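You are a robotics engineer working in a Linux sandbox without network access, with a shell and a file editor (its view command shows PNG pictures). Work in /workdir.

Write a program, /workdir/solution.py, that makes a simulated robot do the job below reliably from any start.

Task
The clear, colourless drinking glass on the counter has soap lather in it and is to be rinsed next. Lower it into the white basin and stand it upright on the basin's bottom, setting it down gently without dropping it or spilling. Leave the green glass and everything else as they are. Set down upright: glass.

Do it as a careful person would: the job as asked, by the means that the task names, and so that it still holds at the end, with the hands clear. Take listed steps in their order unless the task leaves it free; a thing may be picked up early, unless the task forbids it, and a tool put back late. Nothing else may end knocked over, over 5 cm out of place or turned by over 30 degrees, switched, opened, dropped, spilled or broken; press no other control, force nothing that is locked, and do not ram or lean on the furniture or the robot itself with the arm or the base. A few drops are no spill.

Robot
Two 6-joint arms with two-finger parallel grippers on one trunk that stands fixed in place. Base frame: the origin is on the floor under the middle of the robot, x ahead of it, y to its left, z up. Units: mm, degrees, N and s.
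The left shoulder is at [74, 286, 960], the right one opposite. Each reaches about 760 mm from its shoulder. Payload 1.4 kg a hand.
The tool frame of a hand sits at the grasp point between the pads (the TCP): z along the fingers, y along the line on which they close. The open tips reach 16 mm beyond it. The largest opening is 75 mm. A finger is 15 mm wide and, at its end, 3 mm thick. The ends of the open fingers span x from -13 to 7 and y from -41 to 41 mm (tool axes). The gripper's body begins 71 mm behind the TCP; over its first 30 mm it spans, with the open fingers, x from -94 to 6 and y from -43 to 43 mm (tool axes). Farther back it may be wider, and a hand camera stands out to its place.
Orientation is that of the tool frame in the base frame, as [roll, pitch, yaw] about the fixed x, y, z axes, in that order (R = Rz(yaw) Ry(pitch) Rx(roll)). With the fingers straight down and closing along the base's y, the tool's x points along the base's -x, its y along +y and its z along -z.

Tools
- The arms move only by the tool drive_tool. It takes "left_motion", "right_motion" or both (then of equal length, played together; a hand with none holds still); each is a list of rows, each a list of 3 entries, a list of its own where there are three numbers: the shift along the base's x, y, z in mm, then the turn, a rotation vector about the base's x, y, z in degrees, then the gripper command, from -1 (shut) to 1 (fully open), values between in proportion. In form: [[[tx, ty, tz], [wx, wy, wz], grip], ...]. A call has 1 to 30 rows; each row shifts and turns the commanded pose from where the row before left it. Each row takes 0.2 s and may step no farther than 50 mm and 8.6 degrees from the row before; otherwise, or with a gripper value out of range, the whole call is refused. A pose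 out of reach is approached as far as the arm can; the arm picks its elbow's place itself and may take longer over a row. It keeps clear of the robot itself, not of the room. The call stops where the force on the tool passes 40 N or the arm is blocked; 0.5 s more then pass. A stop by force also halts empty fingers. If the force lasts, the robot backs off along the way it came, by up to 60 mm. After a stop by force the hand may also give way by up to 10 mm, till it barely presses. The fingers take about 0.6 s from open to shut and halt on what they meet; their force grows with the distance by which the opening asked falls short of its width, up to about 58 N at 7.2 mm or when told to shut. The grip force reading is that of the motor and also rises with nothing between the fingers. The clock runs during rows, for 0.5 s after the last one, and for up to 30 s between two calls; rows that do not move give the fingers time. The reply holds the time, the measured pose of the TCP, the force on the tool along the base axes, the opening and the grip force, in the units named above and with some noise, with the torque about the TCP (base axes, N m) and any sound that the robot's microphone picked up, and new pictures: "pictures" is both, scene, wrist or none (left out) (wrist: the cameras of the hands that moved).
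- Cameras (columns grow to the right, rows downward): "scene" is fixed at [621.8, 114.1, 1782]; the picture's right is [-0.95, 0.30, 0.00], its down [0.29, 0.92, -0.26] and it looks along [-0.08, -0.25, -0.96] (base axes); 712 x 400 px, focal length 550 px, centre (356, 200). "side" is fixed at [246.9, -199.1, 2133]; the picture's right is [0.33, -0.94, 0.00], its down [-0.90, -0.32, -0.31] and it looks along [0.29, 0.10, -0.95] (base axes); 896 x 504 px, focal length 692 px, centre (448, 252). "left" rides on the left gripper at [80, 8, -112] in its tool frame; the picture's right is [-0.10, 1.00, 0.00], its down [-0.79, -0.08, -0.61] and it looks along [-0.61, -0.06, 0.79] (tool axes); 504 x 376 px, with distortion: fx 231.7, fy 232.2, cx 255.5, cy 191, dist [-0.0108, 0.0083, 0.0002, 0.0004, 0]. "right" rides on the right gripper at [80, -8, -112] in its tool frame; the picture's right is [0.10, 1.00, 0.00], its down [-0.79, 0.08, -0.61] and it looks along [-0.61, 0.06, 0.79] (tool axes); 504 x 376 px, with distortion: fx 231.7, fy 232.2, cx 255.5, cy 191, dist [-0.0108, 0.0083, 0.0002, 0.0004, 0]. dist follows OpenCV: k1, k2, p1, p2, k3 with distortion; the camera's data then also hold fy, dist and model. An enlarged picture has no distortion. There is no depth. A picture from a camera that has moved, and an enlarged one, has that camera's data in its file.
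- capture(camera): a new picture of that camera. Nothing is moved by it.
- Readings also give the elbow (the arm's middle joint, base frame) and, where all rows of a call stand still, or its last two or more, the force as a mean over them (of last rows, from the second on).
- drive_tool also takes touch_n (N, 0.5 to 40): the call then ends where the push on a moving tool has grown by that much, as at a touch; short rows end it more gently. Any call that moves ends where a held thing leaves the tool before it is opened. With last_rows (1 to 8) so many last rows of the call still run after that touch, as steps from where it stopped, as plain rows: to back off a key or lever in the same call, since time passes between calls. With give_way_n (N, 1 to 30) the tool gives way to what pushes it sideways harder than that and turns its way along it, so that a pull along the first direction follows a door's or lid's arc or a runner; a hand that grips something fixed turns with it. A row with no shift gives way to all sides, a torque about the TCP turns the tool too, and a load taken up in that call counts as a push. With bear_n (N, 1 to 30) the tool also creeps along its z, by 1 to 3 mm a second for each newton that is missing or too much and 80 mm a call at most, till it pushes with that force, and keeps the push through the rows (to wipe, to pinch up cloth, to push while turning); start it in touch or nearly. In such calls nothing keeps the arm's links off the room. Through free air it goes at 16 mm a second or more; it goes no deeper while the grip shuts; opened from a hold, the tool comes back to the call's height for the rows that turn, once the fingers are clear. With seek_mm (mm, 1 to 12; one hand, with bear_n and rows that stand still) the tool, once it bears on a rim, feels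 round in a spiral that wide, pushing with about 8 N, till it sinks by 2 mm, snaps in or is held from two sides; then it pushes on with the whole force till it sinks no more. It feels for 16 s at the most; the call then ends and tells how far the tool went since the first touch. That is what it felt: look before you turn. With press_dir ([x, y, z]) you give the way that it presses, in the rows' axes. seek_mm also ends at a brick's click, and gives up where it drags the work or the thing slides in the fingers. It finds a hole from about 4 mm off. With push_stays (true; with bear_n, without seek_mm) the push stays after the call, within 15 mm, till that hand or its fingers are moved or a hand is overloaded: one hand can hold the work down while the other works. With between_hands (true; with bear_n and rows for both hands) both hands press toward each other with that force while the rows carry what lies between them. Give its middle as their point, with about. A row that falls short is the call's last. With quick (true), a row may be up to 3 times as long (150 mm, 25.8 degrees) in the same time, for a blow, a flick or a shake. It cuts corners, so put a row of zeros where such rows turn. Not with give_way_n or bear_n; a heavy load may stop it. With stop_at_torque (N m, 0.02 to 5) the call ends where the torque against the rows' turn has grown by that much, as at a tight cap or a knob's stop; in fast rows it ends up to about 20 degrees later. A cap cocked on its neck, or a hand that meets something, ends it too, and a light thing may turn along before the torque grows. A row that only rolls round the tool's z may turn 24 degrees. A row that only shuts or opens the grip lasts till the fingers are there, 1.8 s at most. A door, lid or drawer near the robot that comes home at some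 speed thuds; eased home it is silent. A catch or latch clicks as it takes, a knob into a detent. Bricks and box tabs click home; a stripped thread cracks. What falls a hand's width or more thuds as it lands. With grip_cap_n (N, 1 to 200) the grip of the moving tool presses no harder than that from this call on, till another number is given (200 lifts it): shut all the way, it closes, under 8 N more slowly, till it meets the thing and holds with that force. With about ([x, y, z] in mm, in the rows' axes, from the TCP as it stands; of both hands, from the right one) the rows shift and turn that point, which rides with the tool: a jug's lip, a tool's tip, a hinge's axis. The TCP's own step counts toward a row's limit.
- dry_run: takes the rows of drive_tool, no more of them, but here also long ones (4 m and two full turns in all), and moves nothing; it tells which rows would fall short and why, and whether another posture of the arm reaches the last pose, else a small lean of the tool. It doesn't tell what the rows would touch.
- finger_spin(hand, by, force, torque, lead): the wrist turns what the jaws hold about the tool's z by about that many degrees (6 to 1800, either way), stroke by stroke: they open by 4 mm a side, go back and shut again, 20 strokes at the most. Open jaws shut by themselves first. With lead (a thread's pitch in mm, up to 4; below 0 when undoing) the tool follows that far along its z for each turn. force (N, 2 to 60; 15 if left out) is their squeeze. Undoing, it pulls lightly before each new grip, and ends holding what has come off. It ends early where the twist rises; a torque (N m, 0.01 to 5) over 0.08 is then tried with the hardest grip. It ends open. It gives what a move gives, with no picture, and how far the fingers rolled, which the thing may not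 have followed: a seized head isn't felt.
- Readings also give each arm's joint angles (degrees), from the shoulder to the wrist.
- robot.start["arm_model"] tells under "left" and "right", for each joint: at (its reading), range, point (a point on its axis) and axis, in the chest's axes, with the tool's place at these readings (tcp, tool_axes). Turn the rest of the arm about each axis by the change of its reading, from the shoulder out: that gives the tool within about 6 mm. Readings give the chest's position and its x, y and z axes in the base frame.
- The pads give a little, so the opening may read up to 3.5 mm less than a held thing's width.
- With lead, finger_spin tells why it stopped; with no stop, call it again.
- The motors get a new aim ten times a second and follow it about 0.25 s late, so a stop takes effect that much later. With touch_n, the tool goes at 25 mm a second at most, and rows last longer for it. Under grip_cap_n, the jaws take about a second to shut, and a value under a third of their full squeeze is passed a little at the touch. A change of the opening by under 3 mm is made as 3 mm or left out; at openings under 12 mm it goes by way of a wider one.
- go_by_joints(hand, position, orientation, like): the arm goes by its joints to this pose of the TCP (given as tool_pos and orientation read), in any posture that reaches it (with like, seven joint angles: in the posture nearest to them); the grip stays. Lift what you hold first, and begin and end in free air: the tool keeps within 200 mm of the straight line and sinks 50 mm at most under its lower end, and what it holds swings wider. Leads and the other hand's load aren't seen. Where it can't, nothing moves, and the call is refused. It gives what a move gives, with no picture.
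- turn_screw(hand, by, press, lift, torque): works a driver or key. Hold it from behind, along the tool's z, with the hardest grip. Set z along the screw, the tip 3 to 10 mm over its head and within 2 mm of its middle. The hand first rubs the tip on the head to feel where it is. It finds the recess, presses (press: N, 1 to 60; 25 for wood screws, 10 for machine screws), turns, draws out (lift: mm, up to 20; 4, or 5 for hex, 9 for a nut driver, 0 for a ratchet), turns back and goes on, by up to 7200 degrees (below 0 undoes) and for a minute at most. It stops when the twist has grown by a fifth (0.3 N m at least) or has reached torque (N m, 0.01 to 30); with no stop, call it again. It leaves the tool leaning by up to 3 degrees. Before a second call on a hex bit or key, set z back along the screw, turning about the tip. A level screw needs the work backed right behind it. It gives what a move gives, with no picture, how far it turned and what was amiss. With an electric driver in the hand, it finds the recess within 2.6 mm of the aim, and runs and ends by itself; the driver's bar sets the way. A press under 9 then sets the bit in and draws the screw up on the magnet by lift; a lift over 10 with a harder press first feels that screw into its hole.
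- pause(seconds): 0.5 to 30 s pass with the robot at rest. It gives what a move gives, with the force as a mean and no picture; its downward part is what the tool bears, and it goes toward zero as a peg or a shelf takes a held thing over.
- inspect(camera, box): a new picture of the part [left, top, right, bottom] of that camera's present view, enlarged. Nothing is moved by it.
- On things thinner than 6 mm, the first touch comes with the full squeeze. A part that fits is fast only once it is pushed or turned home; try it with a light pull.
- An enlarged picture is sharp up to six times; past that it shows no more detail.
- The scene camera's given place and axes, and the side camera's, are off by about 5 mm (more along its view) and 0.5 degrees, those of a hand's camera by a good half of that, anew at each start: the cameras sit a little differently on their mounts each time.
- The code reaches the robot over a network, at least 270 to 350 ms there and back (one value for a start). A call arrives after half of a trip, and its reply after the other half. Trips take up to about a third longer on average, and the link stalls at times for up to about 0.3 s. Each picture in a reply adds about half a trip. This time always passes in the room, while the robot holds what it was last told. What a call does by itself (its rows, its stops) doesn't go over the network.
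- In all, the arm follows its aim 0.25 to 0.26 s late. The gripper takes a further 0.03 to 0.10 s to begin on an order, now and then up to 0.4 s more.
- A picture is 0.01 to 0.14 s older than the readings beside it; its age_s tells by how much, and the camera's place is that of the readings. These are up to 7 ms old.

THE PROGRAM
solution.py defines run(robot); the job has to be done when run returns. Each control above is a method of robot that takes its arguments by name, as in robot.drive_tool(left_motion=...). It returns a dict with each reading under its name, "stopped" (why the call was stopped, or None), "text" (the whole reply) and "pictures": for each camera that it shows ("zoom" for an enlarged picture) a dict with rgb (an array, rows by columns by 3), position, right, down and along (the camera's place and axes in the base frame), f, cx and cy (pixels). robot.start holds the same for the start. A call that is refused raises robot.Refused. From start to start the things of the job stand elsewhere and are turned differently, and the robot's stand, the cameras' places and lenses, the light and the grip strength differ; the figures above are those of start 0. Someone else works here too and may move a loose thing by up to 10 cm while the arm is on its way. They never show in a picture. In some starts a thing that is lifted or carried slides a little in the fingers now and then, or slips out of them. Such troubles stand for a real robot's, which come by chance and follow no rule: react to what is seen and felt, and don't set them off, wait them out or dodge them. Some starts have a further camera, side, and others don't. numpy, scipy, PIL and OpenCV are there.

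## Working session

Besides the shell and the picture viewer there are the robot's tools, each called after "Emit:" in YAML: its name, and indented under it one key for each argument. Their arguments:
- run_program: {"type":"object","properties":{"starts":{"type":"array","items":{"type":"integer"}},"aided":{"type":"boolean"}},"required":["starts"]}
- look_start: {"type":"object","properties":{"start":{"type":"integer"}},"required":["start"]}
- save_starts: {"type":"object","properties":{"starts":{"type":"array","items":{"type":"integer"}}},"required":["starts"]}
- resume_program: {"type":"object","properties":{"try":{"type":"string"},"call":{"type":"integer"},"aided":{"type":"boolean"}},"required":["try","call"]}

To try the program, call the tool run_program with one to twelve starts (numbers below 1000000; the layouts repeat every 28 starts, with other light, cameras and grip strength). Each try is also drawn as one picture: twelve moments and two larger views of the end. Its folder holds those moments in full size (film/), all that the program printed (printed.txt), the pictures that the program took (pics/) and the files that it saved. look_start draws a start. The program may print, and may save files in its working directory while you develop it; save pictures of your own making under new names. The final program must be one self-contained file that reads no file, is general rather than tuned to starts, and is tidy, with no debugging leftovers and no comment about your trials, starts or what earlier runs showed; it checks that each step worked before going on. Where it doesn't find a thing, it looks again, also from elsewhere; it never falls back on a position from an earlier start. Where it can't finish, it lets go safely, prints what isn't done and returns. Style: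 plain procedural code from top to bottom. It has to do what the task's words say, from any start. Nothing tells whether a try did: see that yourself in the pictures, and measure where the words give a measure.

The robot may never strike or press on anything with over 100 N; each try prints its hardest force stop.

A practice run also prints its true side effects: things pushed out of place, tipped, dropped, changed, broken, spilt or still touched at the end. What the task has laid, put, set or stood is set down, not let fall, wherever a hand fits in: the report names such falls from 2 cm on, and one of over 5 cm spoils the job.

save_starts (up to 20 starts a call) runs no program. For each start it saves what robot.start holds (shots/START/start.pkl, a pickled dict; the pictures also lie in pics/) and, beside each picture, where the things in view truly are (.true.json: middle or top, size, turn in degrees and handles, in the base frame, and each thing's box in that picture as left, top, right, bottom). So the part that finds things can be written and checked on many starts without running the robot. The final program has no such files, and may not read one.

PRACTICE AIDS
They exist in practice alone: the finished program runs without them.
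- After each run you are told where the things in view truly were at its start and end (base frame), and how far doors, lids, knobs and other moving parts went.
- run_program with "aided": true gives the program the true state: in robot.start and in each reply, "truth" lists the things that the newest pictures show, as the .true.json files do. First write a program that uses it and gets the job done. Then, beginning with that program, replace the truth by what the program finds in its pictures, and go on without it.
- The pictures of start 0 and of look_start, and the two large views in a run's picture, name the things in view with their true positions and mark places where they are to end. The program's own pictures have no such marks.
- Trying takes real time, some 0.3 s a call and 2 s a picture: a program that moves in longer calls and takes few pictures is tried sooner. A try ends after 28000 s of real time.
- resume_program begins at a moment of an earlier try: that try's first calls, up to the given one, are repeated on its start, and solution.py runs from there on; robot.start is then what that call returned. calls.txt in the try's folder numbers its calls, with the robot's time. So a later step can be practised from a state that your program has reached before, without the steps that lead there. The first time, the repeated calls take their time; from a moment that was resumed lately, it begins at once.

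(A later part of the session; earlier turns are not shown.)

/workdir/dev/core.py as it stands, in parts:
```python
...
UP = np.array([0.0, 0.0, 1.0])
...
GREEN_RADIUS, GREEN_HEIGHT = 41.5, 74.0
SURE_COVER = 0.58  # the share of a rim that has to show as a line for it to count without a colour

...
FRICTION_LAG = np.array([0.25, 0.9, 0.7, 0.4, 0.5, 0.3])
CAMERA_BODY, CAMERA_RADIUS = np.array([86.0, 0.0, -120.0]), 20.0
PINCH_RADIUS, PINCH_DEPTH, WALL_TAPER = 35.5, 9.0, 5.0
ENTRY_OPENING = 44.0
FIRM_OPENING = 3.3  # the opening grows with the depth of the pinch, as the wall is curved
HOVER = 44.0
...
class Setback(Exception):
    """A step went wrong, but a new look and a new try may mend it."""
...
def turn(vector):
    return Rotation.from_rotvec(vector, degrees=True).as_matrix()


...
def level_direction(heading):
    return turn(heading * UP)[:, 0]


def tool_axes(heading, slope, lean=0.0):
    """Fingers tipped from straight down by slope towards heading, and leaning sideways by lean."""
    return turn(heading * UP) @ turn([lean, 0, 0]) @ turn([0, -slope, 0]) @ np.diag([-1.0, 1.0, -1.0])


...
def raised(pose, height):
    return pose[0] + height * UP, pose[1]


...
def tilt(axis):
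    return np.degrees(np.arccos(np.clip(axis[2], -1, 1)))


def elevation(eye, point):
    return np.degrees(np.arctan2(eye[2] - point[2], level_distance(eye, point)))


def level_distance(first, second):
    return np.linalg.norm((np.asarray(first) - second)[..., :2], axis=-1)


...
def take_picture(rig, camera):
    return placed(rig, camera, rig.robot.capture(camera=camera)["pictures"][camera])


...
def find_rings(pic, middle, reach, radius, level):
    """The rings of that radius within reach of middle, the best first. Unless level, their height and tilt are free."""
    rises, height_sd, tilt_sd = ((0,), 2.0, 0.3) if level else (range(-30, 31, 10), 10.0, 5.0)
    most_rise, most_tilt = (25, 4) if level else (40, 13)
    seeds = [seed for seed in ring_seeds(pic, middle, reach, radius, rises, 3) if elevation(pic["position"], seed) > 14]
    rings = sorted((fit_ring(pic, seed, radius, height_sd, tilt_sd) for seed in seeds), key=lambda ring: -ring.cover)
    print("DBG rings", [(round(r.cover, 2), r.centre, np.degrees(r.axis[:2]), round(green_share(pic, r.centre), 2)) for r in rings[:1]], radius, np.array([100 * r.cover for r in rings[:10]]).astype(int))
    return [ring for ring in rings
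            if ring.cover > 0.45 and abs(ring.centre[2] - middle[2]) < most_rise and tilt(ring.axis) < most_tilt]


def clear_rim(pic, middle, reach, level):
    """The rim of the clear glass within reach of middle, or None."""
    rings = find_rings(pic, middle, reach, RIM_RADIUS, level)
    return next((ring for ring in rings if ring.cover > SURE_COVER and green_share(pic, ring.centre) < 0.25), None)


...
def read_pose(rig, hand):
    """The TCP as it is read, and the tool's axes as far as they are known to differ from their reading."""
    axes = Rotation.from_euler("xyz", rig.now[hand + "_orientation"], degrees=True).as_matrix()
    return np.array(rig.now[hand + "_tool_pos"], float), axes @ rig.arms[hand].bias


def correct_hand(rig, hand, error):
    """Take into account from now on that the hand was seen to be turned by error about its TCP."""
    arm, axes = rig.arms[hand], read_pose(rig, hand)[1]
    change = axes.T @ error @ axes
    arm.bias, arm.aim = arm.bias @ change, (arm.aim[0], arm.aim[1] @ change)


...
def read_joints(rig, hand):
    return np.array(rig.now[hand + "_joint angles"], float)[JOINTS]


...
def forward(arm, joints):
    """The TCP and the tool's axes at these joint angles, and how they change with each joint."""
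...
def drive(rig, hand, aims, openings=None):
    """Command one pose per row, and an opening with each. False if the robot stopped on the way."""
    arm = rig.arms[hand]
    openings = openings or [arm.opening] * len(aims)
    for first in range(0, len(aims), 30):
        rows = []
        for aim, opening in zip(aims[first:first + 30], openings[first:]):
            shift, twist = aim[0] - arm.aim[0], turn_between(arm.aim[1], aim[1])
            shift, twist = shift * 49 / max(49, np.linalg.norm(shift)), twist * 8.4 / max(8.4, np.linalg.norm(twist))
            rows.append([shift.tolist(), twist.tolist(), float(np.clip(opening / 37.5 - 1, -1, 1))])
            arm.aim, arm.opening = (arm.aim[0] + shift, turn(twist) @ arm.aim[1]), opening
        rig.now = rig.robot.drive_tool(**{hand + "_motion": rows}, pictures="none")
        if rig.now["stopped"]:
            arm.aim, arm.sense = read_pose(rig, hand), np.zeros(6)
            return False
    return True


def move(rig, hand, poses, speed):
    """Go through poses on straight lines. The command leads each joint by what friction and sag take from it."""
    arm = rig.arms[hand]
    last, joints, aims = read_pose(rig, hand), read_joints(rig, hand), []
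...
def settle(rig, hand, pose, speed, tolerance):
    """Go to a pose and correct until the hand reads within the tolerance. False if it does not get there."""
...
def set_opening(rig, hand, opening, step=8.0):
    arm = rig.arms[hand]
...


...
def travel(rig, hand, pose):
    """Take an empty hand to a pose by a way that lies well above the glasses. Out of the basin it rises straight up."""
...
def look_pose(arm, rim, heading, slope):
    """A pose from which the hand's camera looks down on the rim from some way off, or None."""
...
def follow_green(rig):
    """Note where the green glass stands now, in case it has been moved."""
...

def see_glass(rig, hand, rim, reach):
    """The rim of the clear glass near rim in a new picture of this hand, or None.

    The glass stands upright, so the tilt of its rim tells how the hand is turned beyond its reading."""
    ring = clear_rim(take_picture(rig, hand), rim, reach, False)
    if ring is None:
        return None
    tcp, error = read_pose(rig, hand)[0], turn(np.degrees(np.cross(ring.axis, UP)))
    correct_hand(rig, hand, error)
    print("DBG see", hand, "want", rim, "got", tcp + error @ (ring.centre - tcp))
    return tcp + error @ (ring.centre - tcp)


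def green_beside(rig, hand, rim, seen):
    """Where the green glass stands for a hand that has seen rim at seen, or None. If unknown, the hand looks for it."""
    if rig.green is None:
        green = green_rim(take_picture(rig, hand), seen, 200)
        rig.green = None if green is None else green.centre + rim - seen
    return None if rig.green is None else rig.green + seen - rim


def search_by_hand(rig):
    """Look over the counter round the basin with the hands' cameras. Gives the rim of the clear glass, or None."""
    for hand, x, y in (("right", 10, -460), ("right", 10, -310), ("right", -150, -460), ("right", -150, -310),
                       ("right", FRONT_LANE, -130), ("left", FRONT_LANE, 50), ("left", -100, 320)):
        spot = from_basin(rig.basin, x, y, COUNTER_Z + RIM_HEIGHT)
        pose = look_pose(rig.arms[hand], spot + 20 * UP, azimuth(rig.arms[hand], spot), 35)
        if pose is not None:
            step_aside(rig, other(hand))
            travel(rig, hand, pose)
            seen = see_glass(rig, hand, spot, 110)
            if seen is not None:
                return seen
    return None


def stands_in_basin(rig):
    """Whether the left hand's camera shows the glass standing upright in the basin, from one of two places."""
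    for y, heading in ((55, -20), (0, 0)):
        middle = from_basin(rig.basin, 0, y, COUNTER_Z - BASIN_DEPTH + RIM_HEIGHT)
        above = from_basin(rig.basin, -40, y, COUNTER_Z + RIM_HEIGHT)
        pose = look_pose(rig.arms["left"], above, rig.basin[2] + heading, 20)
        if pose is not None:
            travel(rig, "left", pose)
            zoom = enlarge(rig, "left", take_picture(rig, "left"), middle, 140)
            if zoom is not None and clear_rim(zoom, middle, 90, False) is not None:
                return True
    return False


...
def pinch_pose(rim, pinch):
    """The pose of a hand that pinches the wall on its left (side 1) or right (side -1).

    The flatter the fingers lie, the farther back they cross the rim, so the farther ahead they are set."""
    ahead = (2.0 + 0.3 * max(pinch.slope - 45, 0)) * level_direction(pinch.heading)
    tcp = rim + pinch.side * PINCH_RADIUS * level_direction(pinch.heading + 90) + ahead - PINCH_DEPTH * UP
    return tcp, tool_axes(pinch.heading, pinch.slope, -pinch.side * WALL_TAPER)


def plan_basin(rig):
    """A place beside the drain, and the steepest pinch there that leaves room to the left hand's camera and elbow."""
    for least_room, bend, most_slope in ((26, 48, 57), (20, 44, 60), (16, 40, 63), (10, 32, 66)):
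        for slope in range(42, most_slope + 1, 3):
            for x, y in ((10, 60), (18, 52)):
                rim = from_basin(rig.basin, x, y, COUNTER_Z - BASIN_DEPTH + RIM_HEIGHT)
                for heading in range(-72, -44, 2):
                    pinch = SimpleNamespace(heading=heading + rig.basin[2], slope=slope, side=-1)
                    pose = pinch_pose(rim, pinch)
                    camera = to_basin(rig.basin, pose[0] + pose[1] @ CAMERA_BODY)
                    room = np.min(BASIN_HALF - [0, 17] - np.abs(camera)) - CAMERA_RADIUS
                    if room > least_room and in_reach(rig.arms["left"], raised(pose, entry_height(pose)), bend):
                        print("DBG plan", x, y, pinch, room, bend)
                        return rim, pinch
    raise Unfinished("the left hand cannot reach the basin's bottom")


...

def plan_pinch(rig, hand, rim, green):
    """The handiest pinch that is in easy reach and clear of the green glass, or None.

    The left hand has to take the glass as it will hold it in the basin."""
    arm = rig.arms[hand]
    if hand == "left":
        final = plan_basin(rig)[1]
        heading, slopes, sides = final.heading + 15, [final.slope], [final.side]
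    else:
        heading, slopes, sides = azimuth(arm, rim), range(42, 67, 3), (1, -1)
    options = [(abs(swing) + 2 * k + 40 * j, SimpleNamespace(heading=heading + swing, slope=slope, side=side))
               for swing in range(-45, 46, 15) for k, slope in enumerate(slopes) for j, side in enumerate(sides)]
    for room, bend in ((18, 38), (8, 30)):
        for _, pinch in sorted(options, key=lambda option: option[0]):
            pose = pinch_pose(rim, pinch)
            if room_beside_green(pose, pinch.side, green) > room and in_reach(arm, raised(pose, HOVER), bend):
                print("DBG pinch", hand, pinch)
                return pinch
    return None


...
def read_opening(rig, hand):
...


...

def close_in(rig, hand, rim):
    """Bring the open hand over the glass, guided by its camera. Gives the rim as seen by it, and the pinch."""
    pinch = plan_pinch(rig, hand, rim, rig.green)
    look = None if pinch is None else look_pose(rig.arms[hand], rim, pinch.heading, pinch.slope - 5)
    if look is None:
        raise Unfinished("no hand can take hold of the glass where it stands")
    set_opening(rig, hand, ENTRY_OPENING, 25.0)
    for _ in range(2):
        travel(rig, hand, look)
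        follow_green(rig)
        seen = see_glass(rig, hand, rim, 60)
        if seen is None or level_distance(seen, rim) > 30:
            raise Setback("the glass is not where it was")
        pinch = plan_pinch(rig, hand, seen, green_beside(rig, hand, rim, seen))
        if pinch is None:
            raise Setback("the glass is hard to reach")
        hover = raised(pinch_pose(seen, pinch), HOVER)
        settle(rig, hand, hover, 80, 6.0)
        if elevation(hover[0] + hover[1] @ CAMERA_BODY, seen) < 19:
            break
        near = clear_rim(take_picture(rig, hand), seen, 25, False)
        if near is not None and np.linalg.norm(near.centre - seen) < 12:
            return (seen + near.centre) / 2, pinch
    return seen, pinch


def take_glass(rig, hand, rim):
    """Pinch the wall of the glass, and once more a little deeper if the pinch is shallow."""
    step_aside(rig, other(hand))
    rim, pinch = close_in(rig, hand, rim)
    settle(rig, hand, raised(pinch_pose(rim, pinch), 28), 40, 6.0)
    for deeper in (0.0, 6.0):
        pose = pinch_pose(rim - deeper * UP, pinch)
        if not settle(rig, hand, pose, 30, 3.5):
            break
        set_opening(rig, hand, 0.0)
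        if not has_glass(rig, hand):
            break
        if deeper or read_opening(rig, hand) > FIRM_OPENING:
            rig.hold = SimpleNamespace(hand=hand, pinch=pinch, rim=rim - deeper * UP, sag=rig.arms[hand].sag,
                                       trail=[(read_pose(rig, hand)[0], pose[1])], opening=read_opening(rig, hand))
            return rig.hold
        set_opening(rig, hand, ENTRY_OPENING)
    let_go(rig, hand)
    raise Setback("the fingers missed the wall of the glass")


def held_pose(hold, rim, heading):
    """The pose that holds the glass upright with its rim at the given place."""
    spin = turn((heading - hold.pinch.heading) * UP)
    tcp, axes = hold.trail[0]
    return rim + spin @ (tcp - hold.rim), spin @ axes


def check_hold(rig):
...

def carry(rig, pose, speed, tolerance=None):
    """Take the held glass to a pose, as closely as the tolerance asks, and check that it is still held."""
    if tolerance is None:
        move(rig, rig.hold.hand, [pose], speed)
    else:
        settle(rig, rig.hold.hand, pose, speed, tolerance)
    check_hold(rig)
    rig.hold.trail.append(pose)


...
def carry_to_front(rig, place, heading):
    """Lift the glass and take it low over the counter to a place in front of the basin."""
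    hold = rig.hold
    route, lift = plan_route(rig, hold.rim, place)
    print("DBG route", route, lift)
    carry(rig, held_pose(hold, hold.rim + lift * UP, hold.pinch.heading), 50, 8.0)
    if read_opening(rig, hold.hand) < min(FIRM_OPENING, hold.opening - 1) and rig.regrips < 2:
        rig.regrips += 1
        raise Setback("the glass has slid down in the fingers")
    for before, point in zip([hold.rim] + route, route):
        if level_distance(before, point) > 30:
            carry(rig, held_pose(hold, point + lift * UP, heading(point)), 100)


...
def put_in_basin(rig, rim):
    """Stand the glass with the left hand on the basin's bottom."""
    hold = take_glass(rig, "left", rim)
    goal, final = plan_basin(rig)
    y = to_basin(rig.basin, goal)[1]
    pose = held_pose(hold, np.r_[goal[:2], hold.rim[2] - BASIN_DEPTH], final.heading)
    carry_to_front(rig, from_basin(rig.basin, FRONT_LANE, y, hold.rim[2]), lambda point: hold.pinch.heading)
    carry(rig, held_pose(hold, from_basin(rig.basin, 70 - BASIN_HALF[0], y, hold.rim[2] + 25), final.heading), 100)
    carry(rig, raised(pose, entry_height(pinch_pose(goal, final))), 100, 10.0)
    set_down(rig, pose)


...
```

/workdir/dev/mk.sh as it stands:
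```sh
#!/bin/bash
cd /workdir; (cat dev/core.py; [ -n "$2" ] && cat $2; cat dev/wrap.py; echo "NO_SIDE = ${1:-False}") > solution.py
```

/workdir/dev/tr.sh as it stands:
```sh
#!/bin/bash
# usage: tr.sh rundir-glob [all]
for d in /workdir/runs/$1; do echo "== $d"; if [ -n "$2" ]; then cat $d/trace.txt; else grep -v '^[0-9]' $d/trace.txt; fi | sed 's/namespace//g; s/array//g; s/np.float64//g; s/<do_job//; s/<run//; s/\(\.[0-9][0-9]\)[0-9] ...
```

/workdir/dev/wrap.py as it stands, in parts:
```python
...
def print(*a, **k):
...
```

```bash
cd /workdir && python3 - <<'EOF'
p='dev/core.py'
s=open(p).read()
def rep(a,b,n=1):
    global s
    assert s.count(a)==n,(s.count(a),a)
    s=s.replace(a,b)
def repdef(name,nxt,new):
    global s
    i=s.index("def "+name+"("); j=s.index(nxt,i+5)
    s=s[:i]+new+s[j:]

rep("(25, 4) if level else (40, 13)","(25, 4) if level else (40, 24)")
rep("""SURE_COVER = 0.58""","""UPRIGHT_TILT = 13.0  # a rim that seems to tilt by more than this does lean
SURE_COVER = 0.58""")
rep("""            return False
    return True


def move(""","""            return False
        if "out of reach" in rig.now["text"]:
            arm.aim = forward(arm, read_joints(rig, hand) + FRICTION_LAG * arm.sense + arm.sag)[:2]
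    return True


def move(""")
repdef("see_glass","def green_beside(",'''def see_glass(rig, hand, rim, reach):
    """The rim of the clear glass near rim in a new picture of this hand, or None, and the turn by which it leans.

    Unless the glass plainly leans on something, the tilt of its rim tells how the hand is turned beyond its reading."""
    ring = clear_rim(take_picture(rig, hand), rim, reach, False)
    if ring is None:
        return None, np.eye(3)
    tcp, error = read_pose(rig, hand)[0], turn(np.degrees(np.cross(ring.axis, UP)))
    if tilt(ring.axis) > UPRIGHT_TILT:
        return ring.centre, error.T
    correct_hand(rig, hand, error)
    print("DBG see", hand, "want", rim, "got", tcp + error @ (ring.centre - tcp))
    return tcp + error @ (ring.centre - tcp), np.eye(3)


''')
rep("""            seen = see_glass(rig, hand, spot, 110)
""","""            seen, _ = see_glass(rig, hand, spot, 110)
""")
rep("""            if zoom is not None and clear_rim(zoom, middle, 90, False) is not None:
                return True""","""            ring = None if zoom is None else clear_rim(zoom, middle, 90, False)
            if ring is not None and tilt(ring.axis) < UPRIGHT_TILT:
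                return True""")
rep("""    tcp = rim + pinch.side * PINCH_RADIUS * level_direction(pinch.heading + 90) + ahead - PINCH_DEPTH * UP
    return tcp, tool_axes(pinch.heading, pinch.slope, -pinch.side * WALL_TAPER)""",
"""    offset = pinch.side * PINCH_RADIUS * level_direction(pinch.heading + 90) + ahead - PINCH_DEPTH * UP
    return rim + pinch.lean @ offset, pinch.lean @ tool_axes(pinch.heading, pinch.slope, -pinch.side * WALL_TAPER)""")
rep("""SimpleNamespace(heading=heading + rig.basin[2], slope=slope, side=-1)""","""SimpleNamespace(heading=heading + rig.basin[2], slope=slope, side=-1, lean=np.eye(3))""")
rep("def plan_pinch(rig, hand, rim, green):","def plan_pinch(rig, hand, rim, green, lean=np.eye(3)):")
rep("""    options = [(abs(swing) + 2 * k + 40 * j, SimpleNamespace(heading=heading + swing, slope=slope, side=side))
               for swing in range(-45, 46, 15) for k, slope in enumerate(slopes) for j, side in enumerate(sides)]
    for room, bend in ((18, 38), (8, 30)):
        for _, pinch in sorted(options, key=lambda option: option[0]):
            pose = pinch_pose(rim, pinch)
""","""    options = [(abs(swing) + 2 * k + 40 * j, swing, slope, side)
               for swing in range(-45, 46, 15) for k, slope in enumerate(slopes) for j, side in enumerate(sides)]
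    for room, bend in ((18, 38), (8, 30)):
        for _, swing, slope, side in sorted(options):
            pinch = SimpleNamespace(heading=heading + swing, slope=slope, side=side, lean=lean)
            pose = pinch_pose(rim, pinch)
""")
rep("""print("DBG plan", x, y, pinch, room, bend)""","""print("DBG plan", x, y, pinch.heading, pinch.slope, room, bend)""")
rep("""print("DBG pinch", hand, pinch)""","""print("DBG pinch", hand, pinch.heading, f"slope={pinch.slope}", pinch.side, tilt(lean[:, 2]))""")
repdef("close_in","def take_glass(",'''def close_in(rig, hand, rim):
    """Bring the open hand over the glass, guided by its camera. Gives the rim as seen by it, and the pinch."""
    set_opening(rig, hand, ENTRY_OPENING, 25.0)
    hovered = False
    for _ in range(4):
        pinch = plan_pinch(rig, hand, rim, rig.green)
        look = None if pinch is None else look_pose(rig.arms[hand], rim, pinch.heading, pinch.slope - 5)
        if look is None:
            break
        travel(rig, hand, look)
        follow_green(rig)
        seen, lean = see_glass(rig, hand, rim, 60)
        if seen is None:
            raise Setback("the glass is not where it was")
        if level_distance(seen, rim) > 30:
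            rim = seen
            continue
        pinch = plan_pinch(rig, hand, seen, green_beside(rig, hand, rim, seen), lean)
        if pinch is None:
            break
        hover = raised(pinch_pose(seen, pinch), HOVER)
        settle(rig, hand, hover, 80, 6.0)
        if elevation(hover[0] + hover[1] @ CAMERA_BODY, seen) < 19:
            return seen, pinch
        near = clear_rim(take_picture(rig, hand), seen, 25, False)
        if near is not None and np.linalg.norm(near.centre - seen) < 12:
            return (seen + near.centre) / 2, pinch
        if hovered:
            return seen if near is None else near.centre, pinch
        hovered = True
    raise Setback(f"the {hand} hand cannot take hold of the glass where it stands")


''')
rep("""    spin = turn((heading - hold.pinch.heading) * UP)
""","""    spin = turn((heading - hold.pinch.heading) * UP) @ hold.pinch.lean.T
""")
rep("""    if read_opening(rig, hold.hand) < min(FIRM_OPENING, hold.opening - 1) and rig.regrips < 2:
        rig.regrips += 1
        raise Setback("the glass has slid down in the fingers")
    for before""","""    check_firm(rig)
    for before""")
rep('''def carry(rig, pose, speed, tolerance=None):''','''def check_firm(rig):
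    """Ask for a new grip, twice at the most, if the glass has slid towards the fingertips."""
    if read_opening(rig, rig.hold.hand) < min(FIRM_OPENING, rig.hold.opening - 1) and rig.regrips < 2:
        rig.regrips += 1
        raise Setback("the glass has slid down in the fingers")


def carry(rig, pose, speed, tolerance=None):''')
rep("""lambda point: hold.pinch.heading)
""","""lambda point: hold.pinch.heading)
    check_firm(rig)
""")
rep('''def tool_axes(heading, slope, lean=0.0):
    """Fingers tipped from straight down by slope towards heading, and leaning sideways by lean."""
    return turn(heading * UP) @ turn([lean, 0, 0])''','''def tool_axes(heading, slope, bank=0.0):
    """Fingers tipped from straight down by slope towards heading, and sideways by bank."""
    return turn(heading * UP) @ turn([bank, 0, 0])''')
open(p,'w').write(s)
EOF
cat > dev/inj2.py <<'EOF'


# ======== fault injection ========
_carry = carry
_state = dict(n=0, dropped=set())
def carry(rig, pose, speed, tolerance=None):
    hand = rig.hold.hand
    rng = np.random.default_rng(int(abs(rig.robot.start['left_tool_pos'][1]) * 1000))
    if hand == 'right' and hand not in _state['dropped'] and len(rig.hold.trail) == 2 and speed == 100:
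        _state['dropped'].add(hand)
        start = read_pose(rig, hand)
        share = rng.uniform(0.35, 0.9)
        move(rig, hand, [(start[0] + share * (pose[0] - start[0]), start[1])], speed)
        print("INJ drop", hand, share)
        drive(rig, hand, [rig.arms[hand].aim] * 4, [14, 14, 14, 14])
        move(rig, hand, [raised(read_pose(rig, hand), 40)], 50)
        drive(rig, hand, [rig.arms[hand].aim] * 2, [0, 0])
        check_hold(rig)
    return _carry(rig, pose, speed, tolerance)
EOF
dev/mk.sh True dev/inj2.py
```

```text
(no output)
```

Emit:
run_program:
  starts: [59,71,57,58,60,61,63,74]
  aided: true

```text
start 59: the program ran to its end; ended at 132 s after 56 calls; force stops 0; side effects: glass clear tipped; something was spilt; picture: runs/018_start59/film.png
truly, at the start (base frame, mm): glass middle [690.0, -335.0, 862.0], turned 129.0 degrees; basin middle [667.0, 103.0, 719.0], turned -90.0 degrees; microfibre cloth middle [534.0, -227.0, 827.0], its own corners [[467.0, -148.0, 821.0], [465.0, -161.0, 823.0], [461.0, -159.0, 827.0], [472.0, -151.0, 831.0]], 27% lying open; notice card middle [477.0, -420.0, 820.0], turned -90.0 degrees; glass middle [686.0, -175.0, 857.0], turned -80.0 degrees
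truly, at the end (base frame, mm): glass middle [420.0, -122.0, 853.0], turned 82.0 degrees; basin middle [667.0, 103.0, 719.0], turned -90.0 degrees; notice card middle [477.0, -420.0, 820.0], turned -90.0 degrees; microfibre cloth middle [534.0, -227.0, 827.0], its own corners [[467.0, -148.0, 821.0], [465.0, -161.0, 823.0], [461.0, -159.0, 827.0], [472.0, -151.0, 831.0]], 27% lying open
truly, parts that move: drain stopper turns from 0 (shut) to 90 (open) degrees: 90 at the start, 90 to 90 on the way, 90 at the end; tap lever turns from 0 (shut) to 25 (open) degrees: -0 at the start, -0 to -0 on the way, -0 at the end; temperature lever turns from -45 (shut) to 45 (open) degrees: -3 at the start, -3 to -3 on the way, -3 at the end; foam soap pump slides from 0 (shut) to 15 (open) mm: -0 at the start, -0 to -0 on the way, -0 at the end; socket lid turns from 0 (shut) to 100 (open) degrees: -0 at the start, -0 to -0 on the way, -0 at the end; dish soap pump slides from 0 (shut) to 15 (open) mm: -0 at the start, -0 to -0 on the way, -0 at the end; brown hair clip wing turns from 0 (shut) to 50 (open) degrees: -0 at the start, -0 to -0 on the way, -0 at the end
INJ drop right 0.8690221403218875
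Trying again: the glass slipped out of the fingers.
Not done: the clear glass is not known to stand in the basin, because it is not seen standing on the counter or in the basin.

start 71: the program ran to its end; ended at 182 s after 84 calls; force stops 0; side effects: none; picture: runs/018_start71/film.png
truly, at the start (base frame, mm): glass middle [695.0, -380.0, 862.0], turned -160.0 degrees; basin middle [717.0, 103.0, 719.0], turned -90.0 degrees; microfibre cloth middle [584.0, -227.0, 827.0], its own corners [[517.0, -148.0, 821.0], [515.0, -161.0, 823.0], [511.0, -159.0, 827.0], [522.0, -151.0, 831.0]], 27% lying open; notice card middle [527.0, -420.0, 820.0], turned -90.0 degrees; glass middle [736.0, -191.0, 857.0], turned -80.0 degrees
truly, at the end (base frame, mm): glass middle [720.0, 152.0, 719.0], turned -150.0 degrees; basin middle [717.0, 103.0, 719.0], turned -90.0 degrees; notice card middle [527.0, -420.0, 820.0], turned -90.0 degrees; microfibre cloth middle [584.0, -227.0, 827.0], its own corners [[517.0, -148.0, 821.0], [515.0, -161.0, 823.0], [511.0, -159.0, 827.0], [522.0, -151.0, 831.0]], 27% lying open
truly, parts that move: drain stopper turns from 0 (shut) to 90 (open) degrees: 90 at the start, 90 to 90 on the way, 90 at the end; tap lever turns from 0 (shut) to 25 (open) degrees: -0 at the start, -0 to -0 on the way, -0 at the end; temperature lever turns from -45 (shut) to 45 (open) degrees: -3 at the start, -3 to -3 on the way, -3 at the end; socket lid turns from 0 (shut) to 100 (open) degrees: -0 at the start, -0 to -0 on the way, -0 at the end; foam soap pump slides from 0 (shut) to 15 (open) mm: -0 at the start, -0 to -0 on the way, -0 at the end; left cupboard door turns from 0 (shut) to 90 (open) degrees: 0 at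 the start, 0 to 0 on the way, 0 at the end
INJ drop right 0.44626347448698467
Trying again: the glass slipped out of the fingers.
The clear glass stands upright in the basin.

start 57: the program ran to its end; ended at 189 s after 88 calls; force stops 0; side effects: none; picture: runs/018_start57/film.png
truly, at the start (base frame, mm): glass middle [670.0, -399.0, 862.0], turned -117.0 degrees; basin middle [667.0, 103.0, 719.0], turned -90.0 degrees; microfibre cloth middle [534.0, -227.0, 827.0], its own corners [[467.0, -148.0, 821.0], [465.0, -161.0, 823.0], [461.0, -159.0, 827.0], [472.0, -151.0, 831.0]], 27% lying open; notice card middle [477.0, -420.0, 820.0], turned -90.0 degrees; glass middle [686.0, -170.0, 857.0], turned -80.0 degrees
truly, at the end (base frame, mm): glass middle [676.0, 155.0, 720.0], turned -89.0 degrees; basin middle [667.0, 103.0, 719.0], turned -90.0 degrees; notice card middle [477.0, -420.0, 820.0], turned -90.0 degrees; microfibre cloth middle [534.0, -227.0, 827.0], its own corners [[467.0, -148.0, 821.0], [465.0, -161.0, 823.0], [461.0, -159.0, 827.0], [472.0, -151.0, 831.0]], 27% lying open
truly, parts that move: drain stopper turns from 0 (shut) to 90 (open) degrees: 90 at the start, 90 to 90 on the way, 90 at the end; tap lever turns from 0 (shut) to 25 (open) degrees: -0 at the start, -0 to -0 on the way, -0 at the end; temperature lever turns from -45 (shut) to 45 (open) degrees: -3 at the start, -3 to -3 on the way, -3 at the end; socket lid turns from 0 (shut) to 100 (open) degrees: -0 at the start, -0 to -0 on the way, -0 at the end; foam soap pump slides from 0 (shut) to 15 (open) mm: -0 at the start, -0 to -0 on the way, -0 at the end
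INJ drop right 0.6494655271842664
Trying again: the glass slipped out of the fingers.
The clear glass stands upright in the basin.

start 58: the program ran to its end; ended at 173 s after 79 calls; force stops 0; side effects: none; picture: runs/018_start58/film.png
truly, at the start (base frame, mm): glass middle [581.0, -448.0, 862.0], turned -79.0 degrees; basin middle [667.0, 53.0, 719.0], turned -90.0 degrees; microfibre cloth middle [534.0, -277.0, 827.0], its own corners [[467.0, -198.0, 821.0], [465.0, -211.0, 823.0], [461.0, -209.0, 827.0], [472.0, -201.0, 831.0]], 27% lying open; notice card middle [477.0, -470.0, 820.0], turned -90.0 degrees; glass middle [686.0, -241.0, 857.0], turned -80.0 degrees
truly, at the end (base frame, mm): glass middle [681.0, 101.0, 720.0], turned -43.0 degrees; basin middle [667.0, 53.0, 719.0], turned -90.0 degrees; microfibre cloth middle [534.0, -277.0, 827.0], its own corners [[467.0, -198.0, 821.0], [465.0, -211.0, 823.0], [461.0, -209.0, 827.0], [472.0, -202.0, 831.0]], 27% lying open; notice card middle [477.0, -470.0, 820.0], turned -90.0 degrees; water bottle middle [585.0, 595.0, 926.0], turned -60.0 degrees
truly, parts that move: drain stopper turns from 0 (shut) to 90 (open) degrees: 90 at the start, 90 to 90 on the way, 90 at the end; tap lever turns from 0 (shut) to 25 (open) degrees: -0 at the start, -0 to -0 on the way, -0 at the end; temperature lever turns from -45 (shut) to 45 (open) degrees: -3 at the start, -3 to -3 on the way, -3 at the end; socket lid turns from 0 (shut) to 100 (open) degrees: -0 at the start, -0 to -0 on the way, -0 at the end; foam soap pump slides from 0 (shut) to 15 (open) mm: -0 at the start, -0 to -0 on the way, -0 at the end
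INJ drop right 0.4966595787541307
Trying again: the glass slipped out of the fingers.
The clear glass stands upright in the basin.

start 60: the program ran to its end; ended at 177 s after 79 calls; force stops 0; side effects: none; picture: runs/018_start60/film.png
truly, at the start (base frame, mm): glass middle [593.0, -364.0, 862.0], turned 106.0 degrees; basin middle [667.0, 103.0, 719.0], turned -90.0 degrees; microfibre cloth middle [534.0, -227.0, 827.0], its own corners [[467.0, -148.0, 821.0], [465.0, -161.0, 823.0], [461.0, -159.0, 827.0], [472.0, -151.0, 831.0]], 27% lying open; notice card middle [477.0, -420.0, 820.0], turned -90.0 degrees; glass middle [686.0, -191.0, 857.0], turned -80.0 degrees
truly, at the end (base frame, mm): glass middle [679.0, 158.0, 720.0], turned 145.0 degrees; basin middle [667.0, 103.0, 719.0], turned -90.0 degrees; notice card middle [477.0, -420.0, 820.0], turned -90.0 degrees; microfibre cloth middle [534.0, -227.0, 827.0], its own corners [[467.0, -148.0, 821.0], [465.0, -161.0, 823.0], [461.0, -159.0, 827.0], [472.0, -151.0, 831.0]], 27% lying open
truly, parts that move: drain stopper turns from 0 (shut) to 90 (open) degrees: 90 at the start, 90 to 90 on the way, 90 at the end; tap lever turns from 0 (shut) to 25 (open) degrees: -0 at the start, -0 to -0 on the way, -0 at the end; temperature lever turns from -45 (shut) to 45 (open) degrees: -3 at the start, -3 to -3 on the way, -3 at the end; socket lid turns from 0 (shut) to 100 (open) degrees: -0 at the start, -0 to -0 on the way, -0 at the end; foam soap pump slides from 0 (shut) to 15 (open) mm: -0 at the start, -0 to -0 on the way, -0 at the end; left cupboard door turns from 0 (shut) to 90 (open) degrees: 0 at the start, 0 to 0 on the way, 0 at the end
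INJ drop right 0.62032939995868
Trying again: the glass slipped out of the fingers.
The clear glass stands upright in the basin.

start 61: the program ran to its end; ended at 398 s after 216 calls; force stops 0; side effects: none; picture: runs/018_start61/film.png
truly, at the start (base frame, mm): glass middle [674.0, -388.0, 862.0], turned 160.0 degrees; basin middle [667.0, 53.0, 719.0], turned -90.0 degrees; microfibre cloth middle [534.0, -277.0, 827.0], its own corners [[467.0, -198.0, 821.0], [465.0, -211.0, 823.0], [461.0, -209.0, 827.0], [472.0, -201.0, 831.0]], 27% lying open; notice card middle [477.0, -470.0, 820.0], turned -90.0 degrees; glass middle [686.0, -241.0, 857.0], turned -80.0 degrees
truly, at the end (base frame, mm): glass middle [611.0, -320.0, 868.0], turned 159.0 degrees; basin middle [667.0, 53.0, 719.0], turned -90.0 degrees; microfibre cloth middle [535.0, -278.0, 826.0], its own corners [[470.0, -198.0, 821.0], [467.0, -210.0, 823.0], [463.0, -209.0, 827.0], [477.0, -201.0, 831.0]], 27% lying open; notice card middle [477.0, -470.0, 820.0], turned -90.0 degrees; white lid middle [585.0, 595.0, 1030.0], turned -60.0 degrees; water bottle middle [585.0, 595.0, 926.0], turned -60.0 degrees; glass middle [686.0, -241.0, 857.0], turned -80.0 degrees
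truly, parts that move: drain stopper turns from 0 (shut) to 90 (open) degrees: 90 at the start, 90 to 90 on the way, 90 at the end; tap lever turns from 0 (shut) to 25 (open) degrees: -0 at the start, -0 to -0 on the way, -0 at the end; foam soap pump slides from 0 (shut) to 15 (open) mm: -0 at the start, -0 to -0 on the way, -0 at the end; socket lid turns from 0 (shut) to 100 (open) degrees: -0 at the start, -0 to -0 on the way, -0 at the end; temperature lever turns from -45 (shut) to 45 (open) degrees: -3 at the start, -3 to -3 on the way, -3 at the end
he glass is not where it was.
Trying again: the glass is not where it was.
Trying again: the glass is not where it was.
Trying again: the glass is not where it was.
Trying again: the glass is not where it was.
Trying again: the glass is not where it was.
Trying again: the glass is not where it was.
Not done: the clear glass is not known to stand in the basin, because too many attempts went wrong.

start 63: the program ran to its end; ended at 174 s after 81 calls; force stops 0; side effects: none; picture: runs/018_start63/film.png
truly, at the start (base frame, mm): glass middle [702.0, -357.0, 862.0], turned 35.0 degrees; basin middle [667.0, 103.0, 719.0], turned -90.0 degrees; microfibre cloth middle [534.0, -227.0, 827.0], its own corners [[467.0, -148.0, 821.0], [465.0, -161.0, 823.0], [461.0, -159.0, 827.0], [472.0, -151.0, 831.0]], 27% lying open; notice card middle [477.0, -420.0, 820.0], turned -90.0 degrees; glass middle [686.0, -167.0, 857.0], turned -80.0 degrees
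truly, at the end (base frame, mm): glass middle [678.0, 144.0, 719.0], turned 60.0 degrees; basin middle [667.0, 103.0, 719.0], turned -90.0 degrees; notice card middle [477.0, -420.0, 820.0], turned -90.0 degrees; microfibre cloth middle [534.0, -227.0, 827.0], its own corners [[466.0, -149.0, 821.0], [464.0, -162.0, 823.0], [460.0, -160.0, 827.0], [471.0, -152.0, 831.0]], 27% lying open
truly, parts that move: drain stopper turns from 0 (shut) to 90 (open) degrees: 90 at the start, 90 to 90 on the way, 90 at the end; tap lever turns from 0 (shut) to 25 (open) degrees: -0 at the start, -0 to -0 on the way, -0 at the end; temperature lever turns from -45 (shut) to 45 (open) degrees: -3 at the start, -3 to -3 on the way, -3 at the end; socket lid turns from 0 (shut) to 100 (open) degrees: -0 at the start, -0 to -0 on the way, -0 at the end; foam soap pump slides from 0 (shut) to 15 (open) mm: -0 at the start, -0 to -0 on the way, -0 at the end
INJ drop right 0.43854035222206716
Trying again: the glass slipped out of the fingers.
The clear glass stands upright in the basin.

start 74: the program ran to its end; ended at 179 s after 81 calls; force stops 0; side effects: none; picture: runs/018_start74/film.png
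truly, at the start (base frame, mm): glass middle [721.0, -340.0, 862.0], turned -149.0 degrees; basin middle [717.0, 103.0, 719.0], turned -90.0 degrees; microfibre cloth middle [584.0, -227.0, 827.0], its own corners [[517.0, -148.0, 821.0], [515.0, -161.0, 823.0], [511.0, -159.0, 827.0], [522.0, -151.0, 831.0]], 27% lying open; notice card middle [527.0, -420.0, 820.0], turned -90.0 degrees; glass middle [736.0, -168.0, 857.0], turned -80.0 degrees
truly, at the end (base frame, mm): glass middle [729.0, 163.0, 720.0], turned -128.0 degrees; basin middle [717.0, 103.0, 719.0], turned -90.0 degrees; notice card middle [527.0, -420.0, 820.0], turned -90.0 degrees; microfibre cloth middle [584.0, -227.0, 827.0], its own corners [[517.0, -148.0, 821.0], [515.0, -161.0, 823.0], [511.0, -159.0, 827.0], [522.0, -151.0, 831.0]], 27% lying open
truly, parts that move: drain stopper turns from 0 (shut) to 90 (open) degrees: 90 at the start, 90 to 90 on the way, 90 at the end; socket lid turns from 0 (shut) to 100 (open) degrees: -0 at the start, -0 to -0 on the way, -0 at the end; foam soap pump slides from 0 (shut) to 15 (open) mm: -0 at the start, -0 to -0 on the way, -0 at the end; tap lever turns from 0 (shut) to 25 (open) degrees: -0 at the start, -0 to -0 on the way, -0 at the end; temperature lever turns from -45 (shut) to 45 (open) degrees: -3 at the start, -3 to -3 on the way, -3 at the end
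INJ drop right 0.6262510925916125
Trying again: the glass slipped out of the fingers.
The clear glass stands upright in the basin.
```

```bash
cd /workdir && dev/tr.sh 018_start61 all | awk '/INJ drop/{f=1} f' | cut -c1-170 | head -48; for s in 71 57 58 60 63 74 59; do grep -A3 "INJ drop" runs/018_start$s/trace.txt | tail -1 | cut -c1-160; done
```

```text
INJ drop right 0.35
20 t51 r carry<carry_to_front<relay 4 [ 604.3 -284.1 932.9] Fz -1.2 w 14.4 el 82.2 [([611, -320, 868], 19, 811)] 
21 t53 r move<carry<carry_to_front 5 [ 610.3 -284.6 985.3] Fz -2.0 w 14.4 el 73.9 [([611, -320, 868], 19, 811)] 
22 t54 r carry<carry_to_front<relay 2 [ 610.6 -284.4 985.9] Fz -2.7 w 0.0 el 73.7 [([611, -320, 868], 19, 811)] 
Trying again: the glass slipped out of the fingers.
23 t57 r move<travel<step_aside 13 [ 271.4 -301.6 1002.8] Fz 2.0 w 0.0 el 103.8 [([611, -320, 868], 19, 811)] 
24 capture scene [([611, -320, 868], 19, 811)]
25 inspect scene [([611, -320, 868], 19, 811)]
rings [(0.76, ([ 683.9, -225.5, 911.9]), ([0.8, 0.5]), 0.99)] 38.7 [76]
rings [(0.68, ([ 680.9, -232.3, 907.7]), ([-1.1, -0.4]), 0.99)] 41.5 [68 35 29]
26 inspect scene [([611, -320, 868], 19, 811)]
rings [(0.47, ([ 615.9, -319.9, 902.9]), ([-5.1, 0. ]), 0)] 38.7 [46 34 33]
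27 inspect scene [([611, -320, 868], 19, 811)]
rings [(0.44, ([ 642. , -326.6, 903.5]), ([ 0.8, -10.2]), 0)] 38.7 [44 32 30]
28 inspect scene [([611, -320, 868], 19, 811)]
rings [(0.4, ([829.5, -96.9, 875.8]), ([3. , 5.7]), 0)] 38.7 [40 27]
29 t65 l move<travel<new_pictures 10 [275. 21.7 990.3] Fz -2.1 w 0.0 el 75.0 [([611, -320, 868], 19, 811)] 
30 t67 r move<travel<new_pictures 4 [ 316.3 -240.1 991. ] Fz -2.9 w 0.0 el 95.1 [([611, -320, 868], 19, 811)] 
31 capture scene [([611, -320, 868], 19, 811)]
32 inspect scene [([611, -320, 868], 19, 811)]
rings [(0.66, ([ 684.1, -223.4, 912.5]), ([0.1, 0.1]), 0.99)] 38.7 [66]
rings [(0.73, ([ 680.8, -232.3, 907.6]), ([-1.2, 0.1]), 0.99)] 41.5 [72 32 31]
33 inspect scene [([611, -320, 868], 19, 811)]
rings [(0.47, ([ 615.9, -320.3, 902.8]), ([-5.1, 0. ]), 0)] 38.7 [46 33 30]
34 inspect scene [([611, -320, 868], 19, 811)]
rings [(0.44, ([ 832.9, -304.5, 903.4]), ([-0. , 0.1]), 0)] 38.7 [44 29]
35 inspect scene [([611, -320, 868], 19, 811)]
rings [(0.3, ([821.9, -56.9, 902.2]), ([0., 0.]), 0)] 38.7 [30]
36 t74 l move<travel<stands_in_basin 10 [514.5 147.4 996.6] Fz -2.3 w 0.0 el 46.0 [([611, -320, 868], 19, 811)] 
37 capture left [([611, -320, 868], 19, 811)]
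38 inspect left [([611, -320, 868], 19, 811)]
rings [(0.33, ([615.9, 105.9, 723.8]), ([ 3.5, -4.8]), 0)] 38.7 [32 31 31 30 28 27 26 26 25 25]
39 t79 l move<travel<stands_in_basin 7 [457.5 47. 997.8] Fz -1.5 w 0.0 el 46.4 [([611, -320, 868], 19, 811)] 
40 capture left [([611, -320, 868], 19, 811)]
41 inspect left [([611, -320, 868], 19, 811)]
rings [(0.36, ([714.4, 57.4, 811.6]), ([6.5, 1.5]), 0)] 38.7 [36 34 33 32 31 30 29 29 28 28]
42 t85 l move<travel<step_aside 11 [267.6 299.5 998.6] Fz 1.1 w 0.0 el 105.5 [([611, -320, 868], 19, 811)] 
43 t88 r move<travel<search_by_hand 11 [ 587.6 -392.1 1020.8] Fz -3.5 w 0.0 el 45.2 [([611, -320, 868], 19, 811)] 
44 capture right [([611, -320, 868], 19, 811)]
rings [(0.43, ([ 637.1, -319.3, 898.7]), ([ 6.8, -3.8]), 0.04)] 38.7 [42 39 39 38 38 38 38 37 35 34]
45 t93 r move<travel<search_by_hand 5 [ 596. -264.1 1018.9] Fz -3.0 w 0.0 el 42.1 [([611, -320, 868], 19, 811)] 
46 capture right [([611, -320, 868], 19, 811)]
rings [(0.81, ([ 626.9, -316.8, 902.1]), ([19.2, 1.3]), 0)] 38.7 [80 60 59 59 58 56 48 42 41 40]
plan 10 60 -62.3 51 26.24 48
47 t98 r set_opening<close_in<take_glass 5 [ 596.1 -264.5 1019.3] Fz -0.4 w 43.9 el 42.1 [([611, -320, 868], 19, 811)] 
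pinch right 28.31 slope=42 1 0.0
48 t101 r move<travel<close_in 8 [ 590.9 -337.1 993.9] Fz -0.8 w 43.9 el 48.7 [([611, -320, 868], 19, 811)] 
49 inspect scene [([611, -320, 868], 19, 811)]
23 t56 r carry<carry_to_front<relay 2 [ 616.7 -241.2  984.6] Fz -1.3 w 0.0 el 77.3 [([600.0, -275.0, 871.0], 0, 829.0)]   
24 t59 r carry<carry_to_front<relay 2 [ 534.1 -193.4  977.3] Fz -2.2 w 0.0 el 91.8 [([522.0, -215.0, 871.0], 0, 829.0)]   
21 t54 r carry<carry_to_front<relay 2 [ 521.4 -285.7 1000.2] Fz -1.7 w 0.0 el 99.4 [([510.0, -325.0, 872.0], 0, 829.0)]   
20 t53 r carry<carry_to_front<relay 2 [ 509.8 -187.8  986. ] Fz -2.2 w 0.0 el 94.3 [([500.0, -225.0, 871.0], 1, 829.0)]   
21 t51 r carry<carry_to_front<relay 2 [ 610.2 -236.9  984.4] Fz -3.0 w 0.0 el 85.7 [([587.0, -263.0, 872.0], 1, 828.0)]   
21 t54 r carry<carry_to_front<relay 2 [ 591.8 -175.9  982.5] Fz -1.6 w 0.0 el 91.5 [([572.0, -205.0, 871.0], 0, 829.0)]   
24 t58 r carry<carry_to_front<relay 2 [ 476.7 -131.6  991.9] Fz -2.5 w 0.0 el 99.4 [([420.0, -122.0, 853.0], 82, 800.0)]   
```

```bash
cd /workdir && dev/tr.sh 018_start61 all | awk '/^47 t98/{f=1} f' | cut -c1-170 | head -14; ls runs/018_start61/pics | sed -n 30,50p | tr '\n' ' '
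```

```text
47 t98 r set_opening<close_in<take_glass 5 [ 596.1 -264.5 1019.3] Fz -0.4 w 43.9 el 42.1 [([611, -320, 868], 19, 811)] 
pinch right 28.31 slope=42 1 0.0
48 t101 r move<travel<close_in 8 [ 590.9 -337.1 993.9] Fz -0.8 w 43.9 el 48.7 [([611, -320, 868], 19, 811)] 
49 inspect scene [([611, -320, 868], 19, 811)]
rings [(0.73, ([ 680.7, -234.3, 906.4]), ([-1.3, 0.1]), 0.8)] 41.5 [72 41 41]
50 capture right [([611, -320, 868], 19, 811)]
rings [(0.45, ([ 682.3, -242. , 887.4]), ([-2.6, 2.7]), 0.91)] 38.7 [44 43 40 39 39 38 38 37 37 36]
Trying again: the glass is not where it was.
51 t107 r move<travel<step_aside 13 [ 266.7 -300.2 999.1] Fz 1.3 w 43.9 el 104.8 [([611, -320, 868], 19, 811)] 
52 capture scene [([611, -320, 868], 19, 811)]
53 inspect scene [([611, -320, 868], 19, 811)]
rings [(0.67, ([ 683.7, -230.8, 909.4]), ([0.6, 1.1]), 0.99)] 38.7 [67]
rings [(0.73, ([ 680.8, -233.4, 907. ]), ([-1.2, 0.1]), 0.99)] 41.5 [72 35 33]
54 inspect scene [([611, -320, 868], 19, 811)]
036_zoom.png 040_scene.json 040_scene.png 041_zoom.json 041_zoom.png 042_zoom.json 042_zoom.png 043_zoom.json 043_zoom.png 044_zoom.json 044_zoom.png 047_left.json 047_left.png 048_zoom.json 048_zoom.png 050_left.json 050_left.png 052_zoom.json 052_zoom.png 056_right.json 056_right.png 
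```

```bash
cd /workdir && dev/mk.sh False
```

```text
(no output)
```

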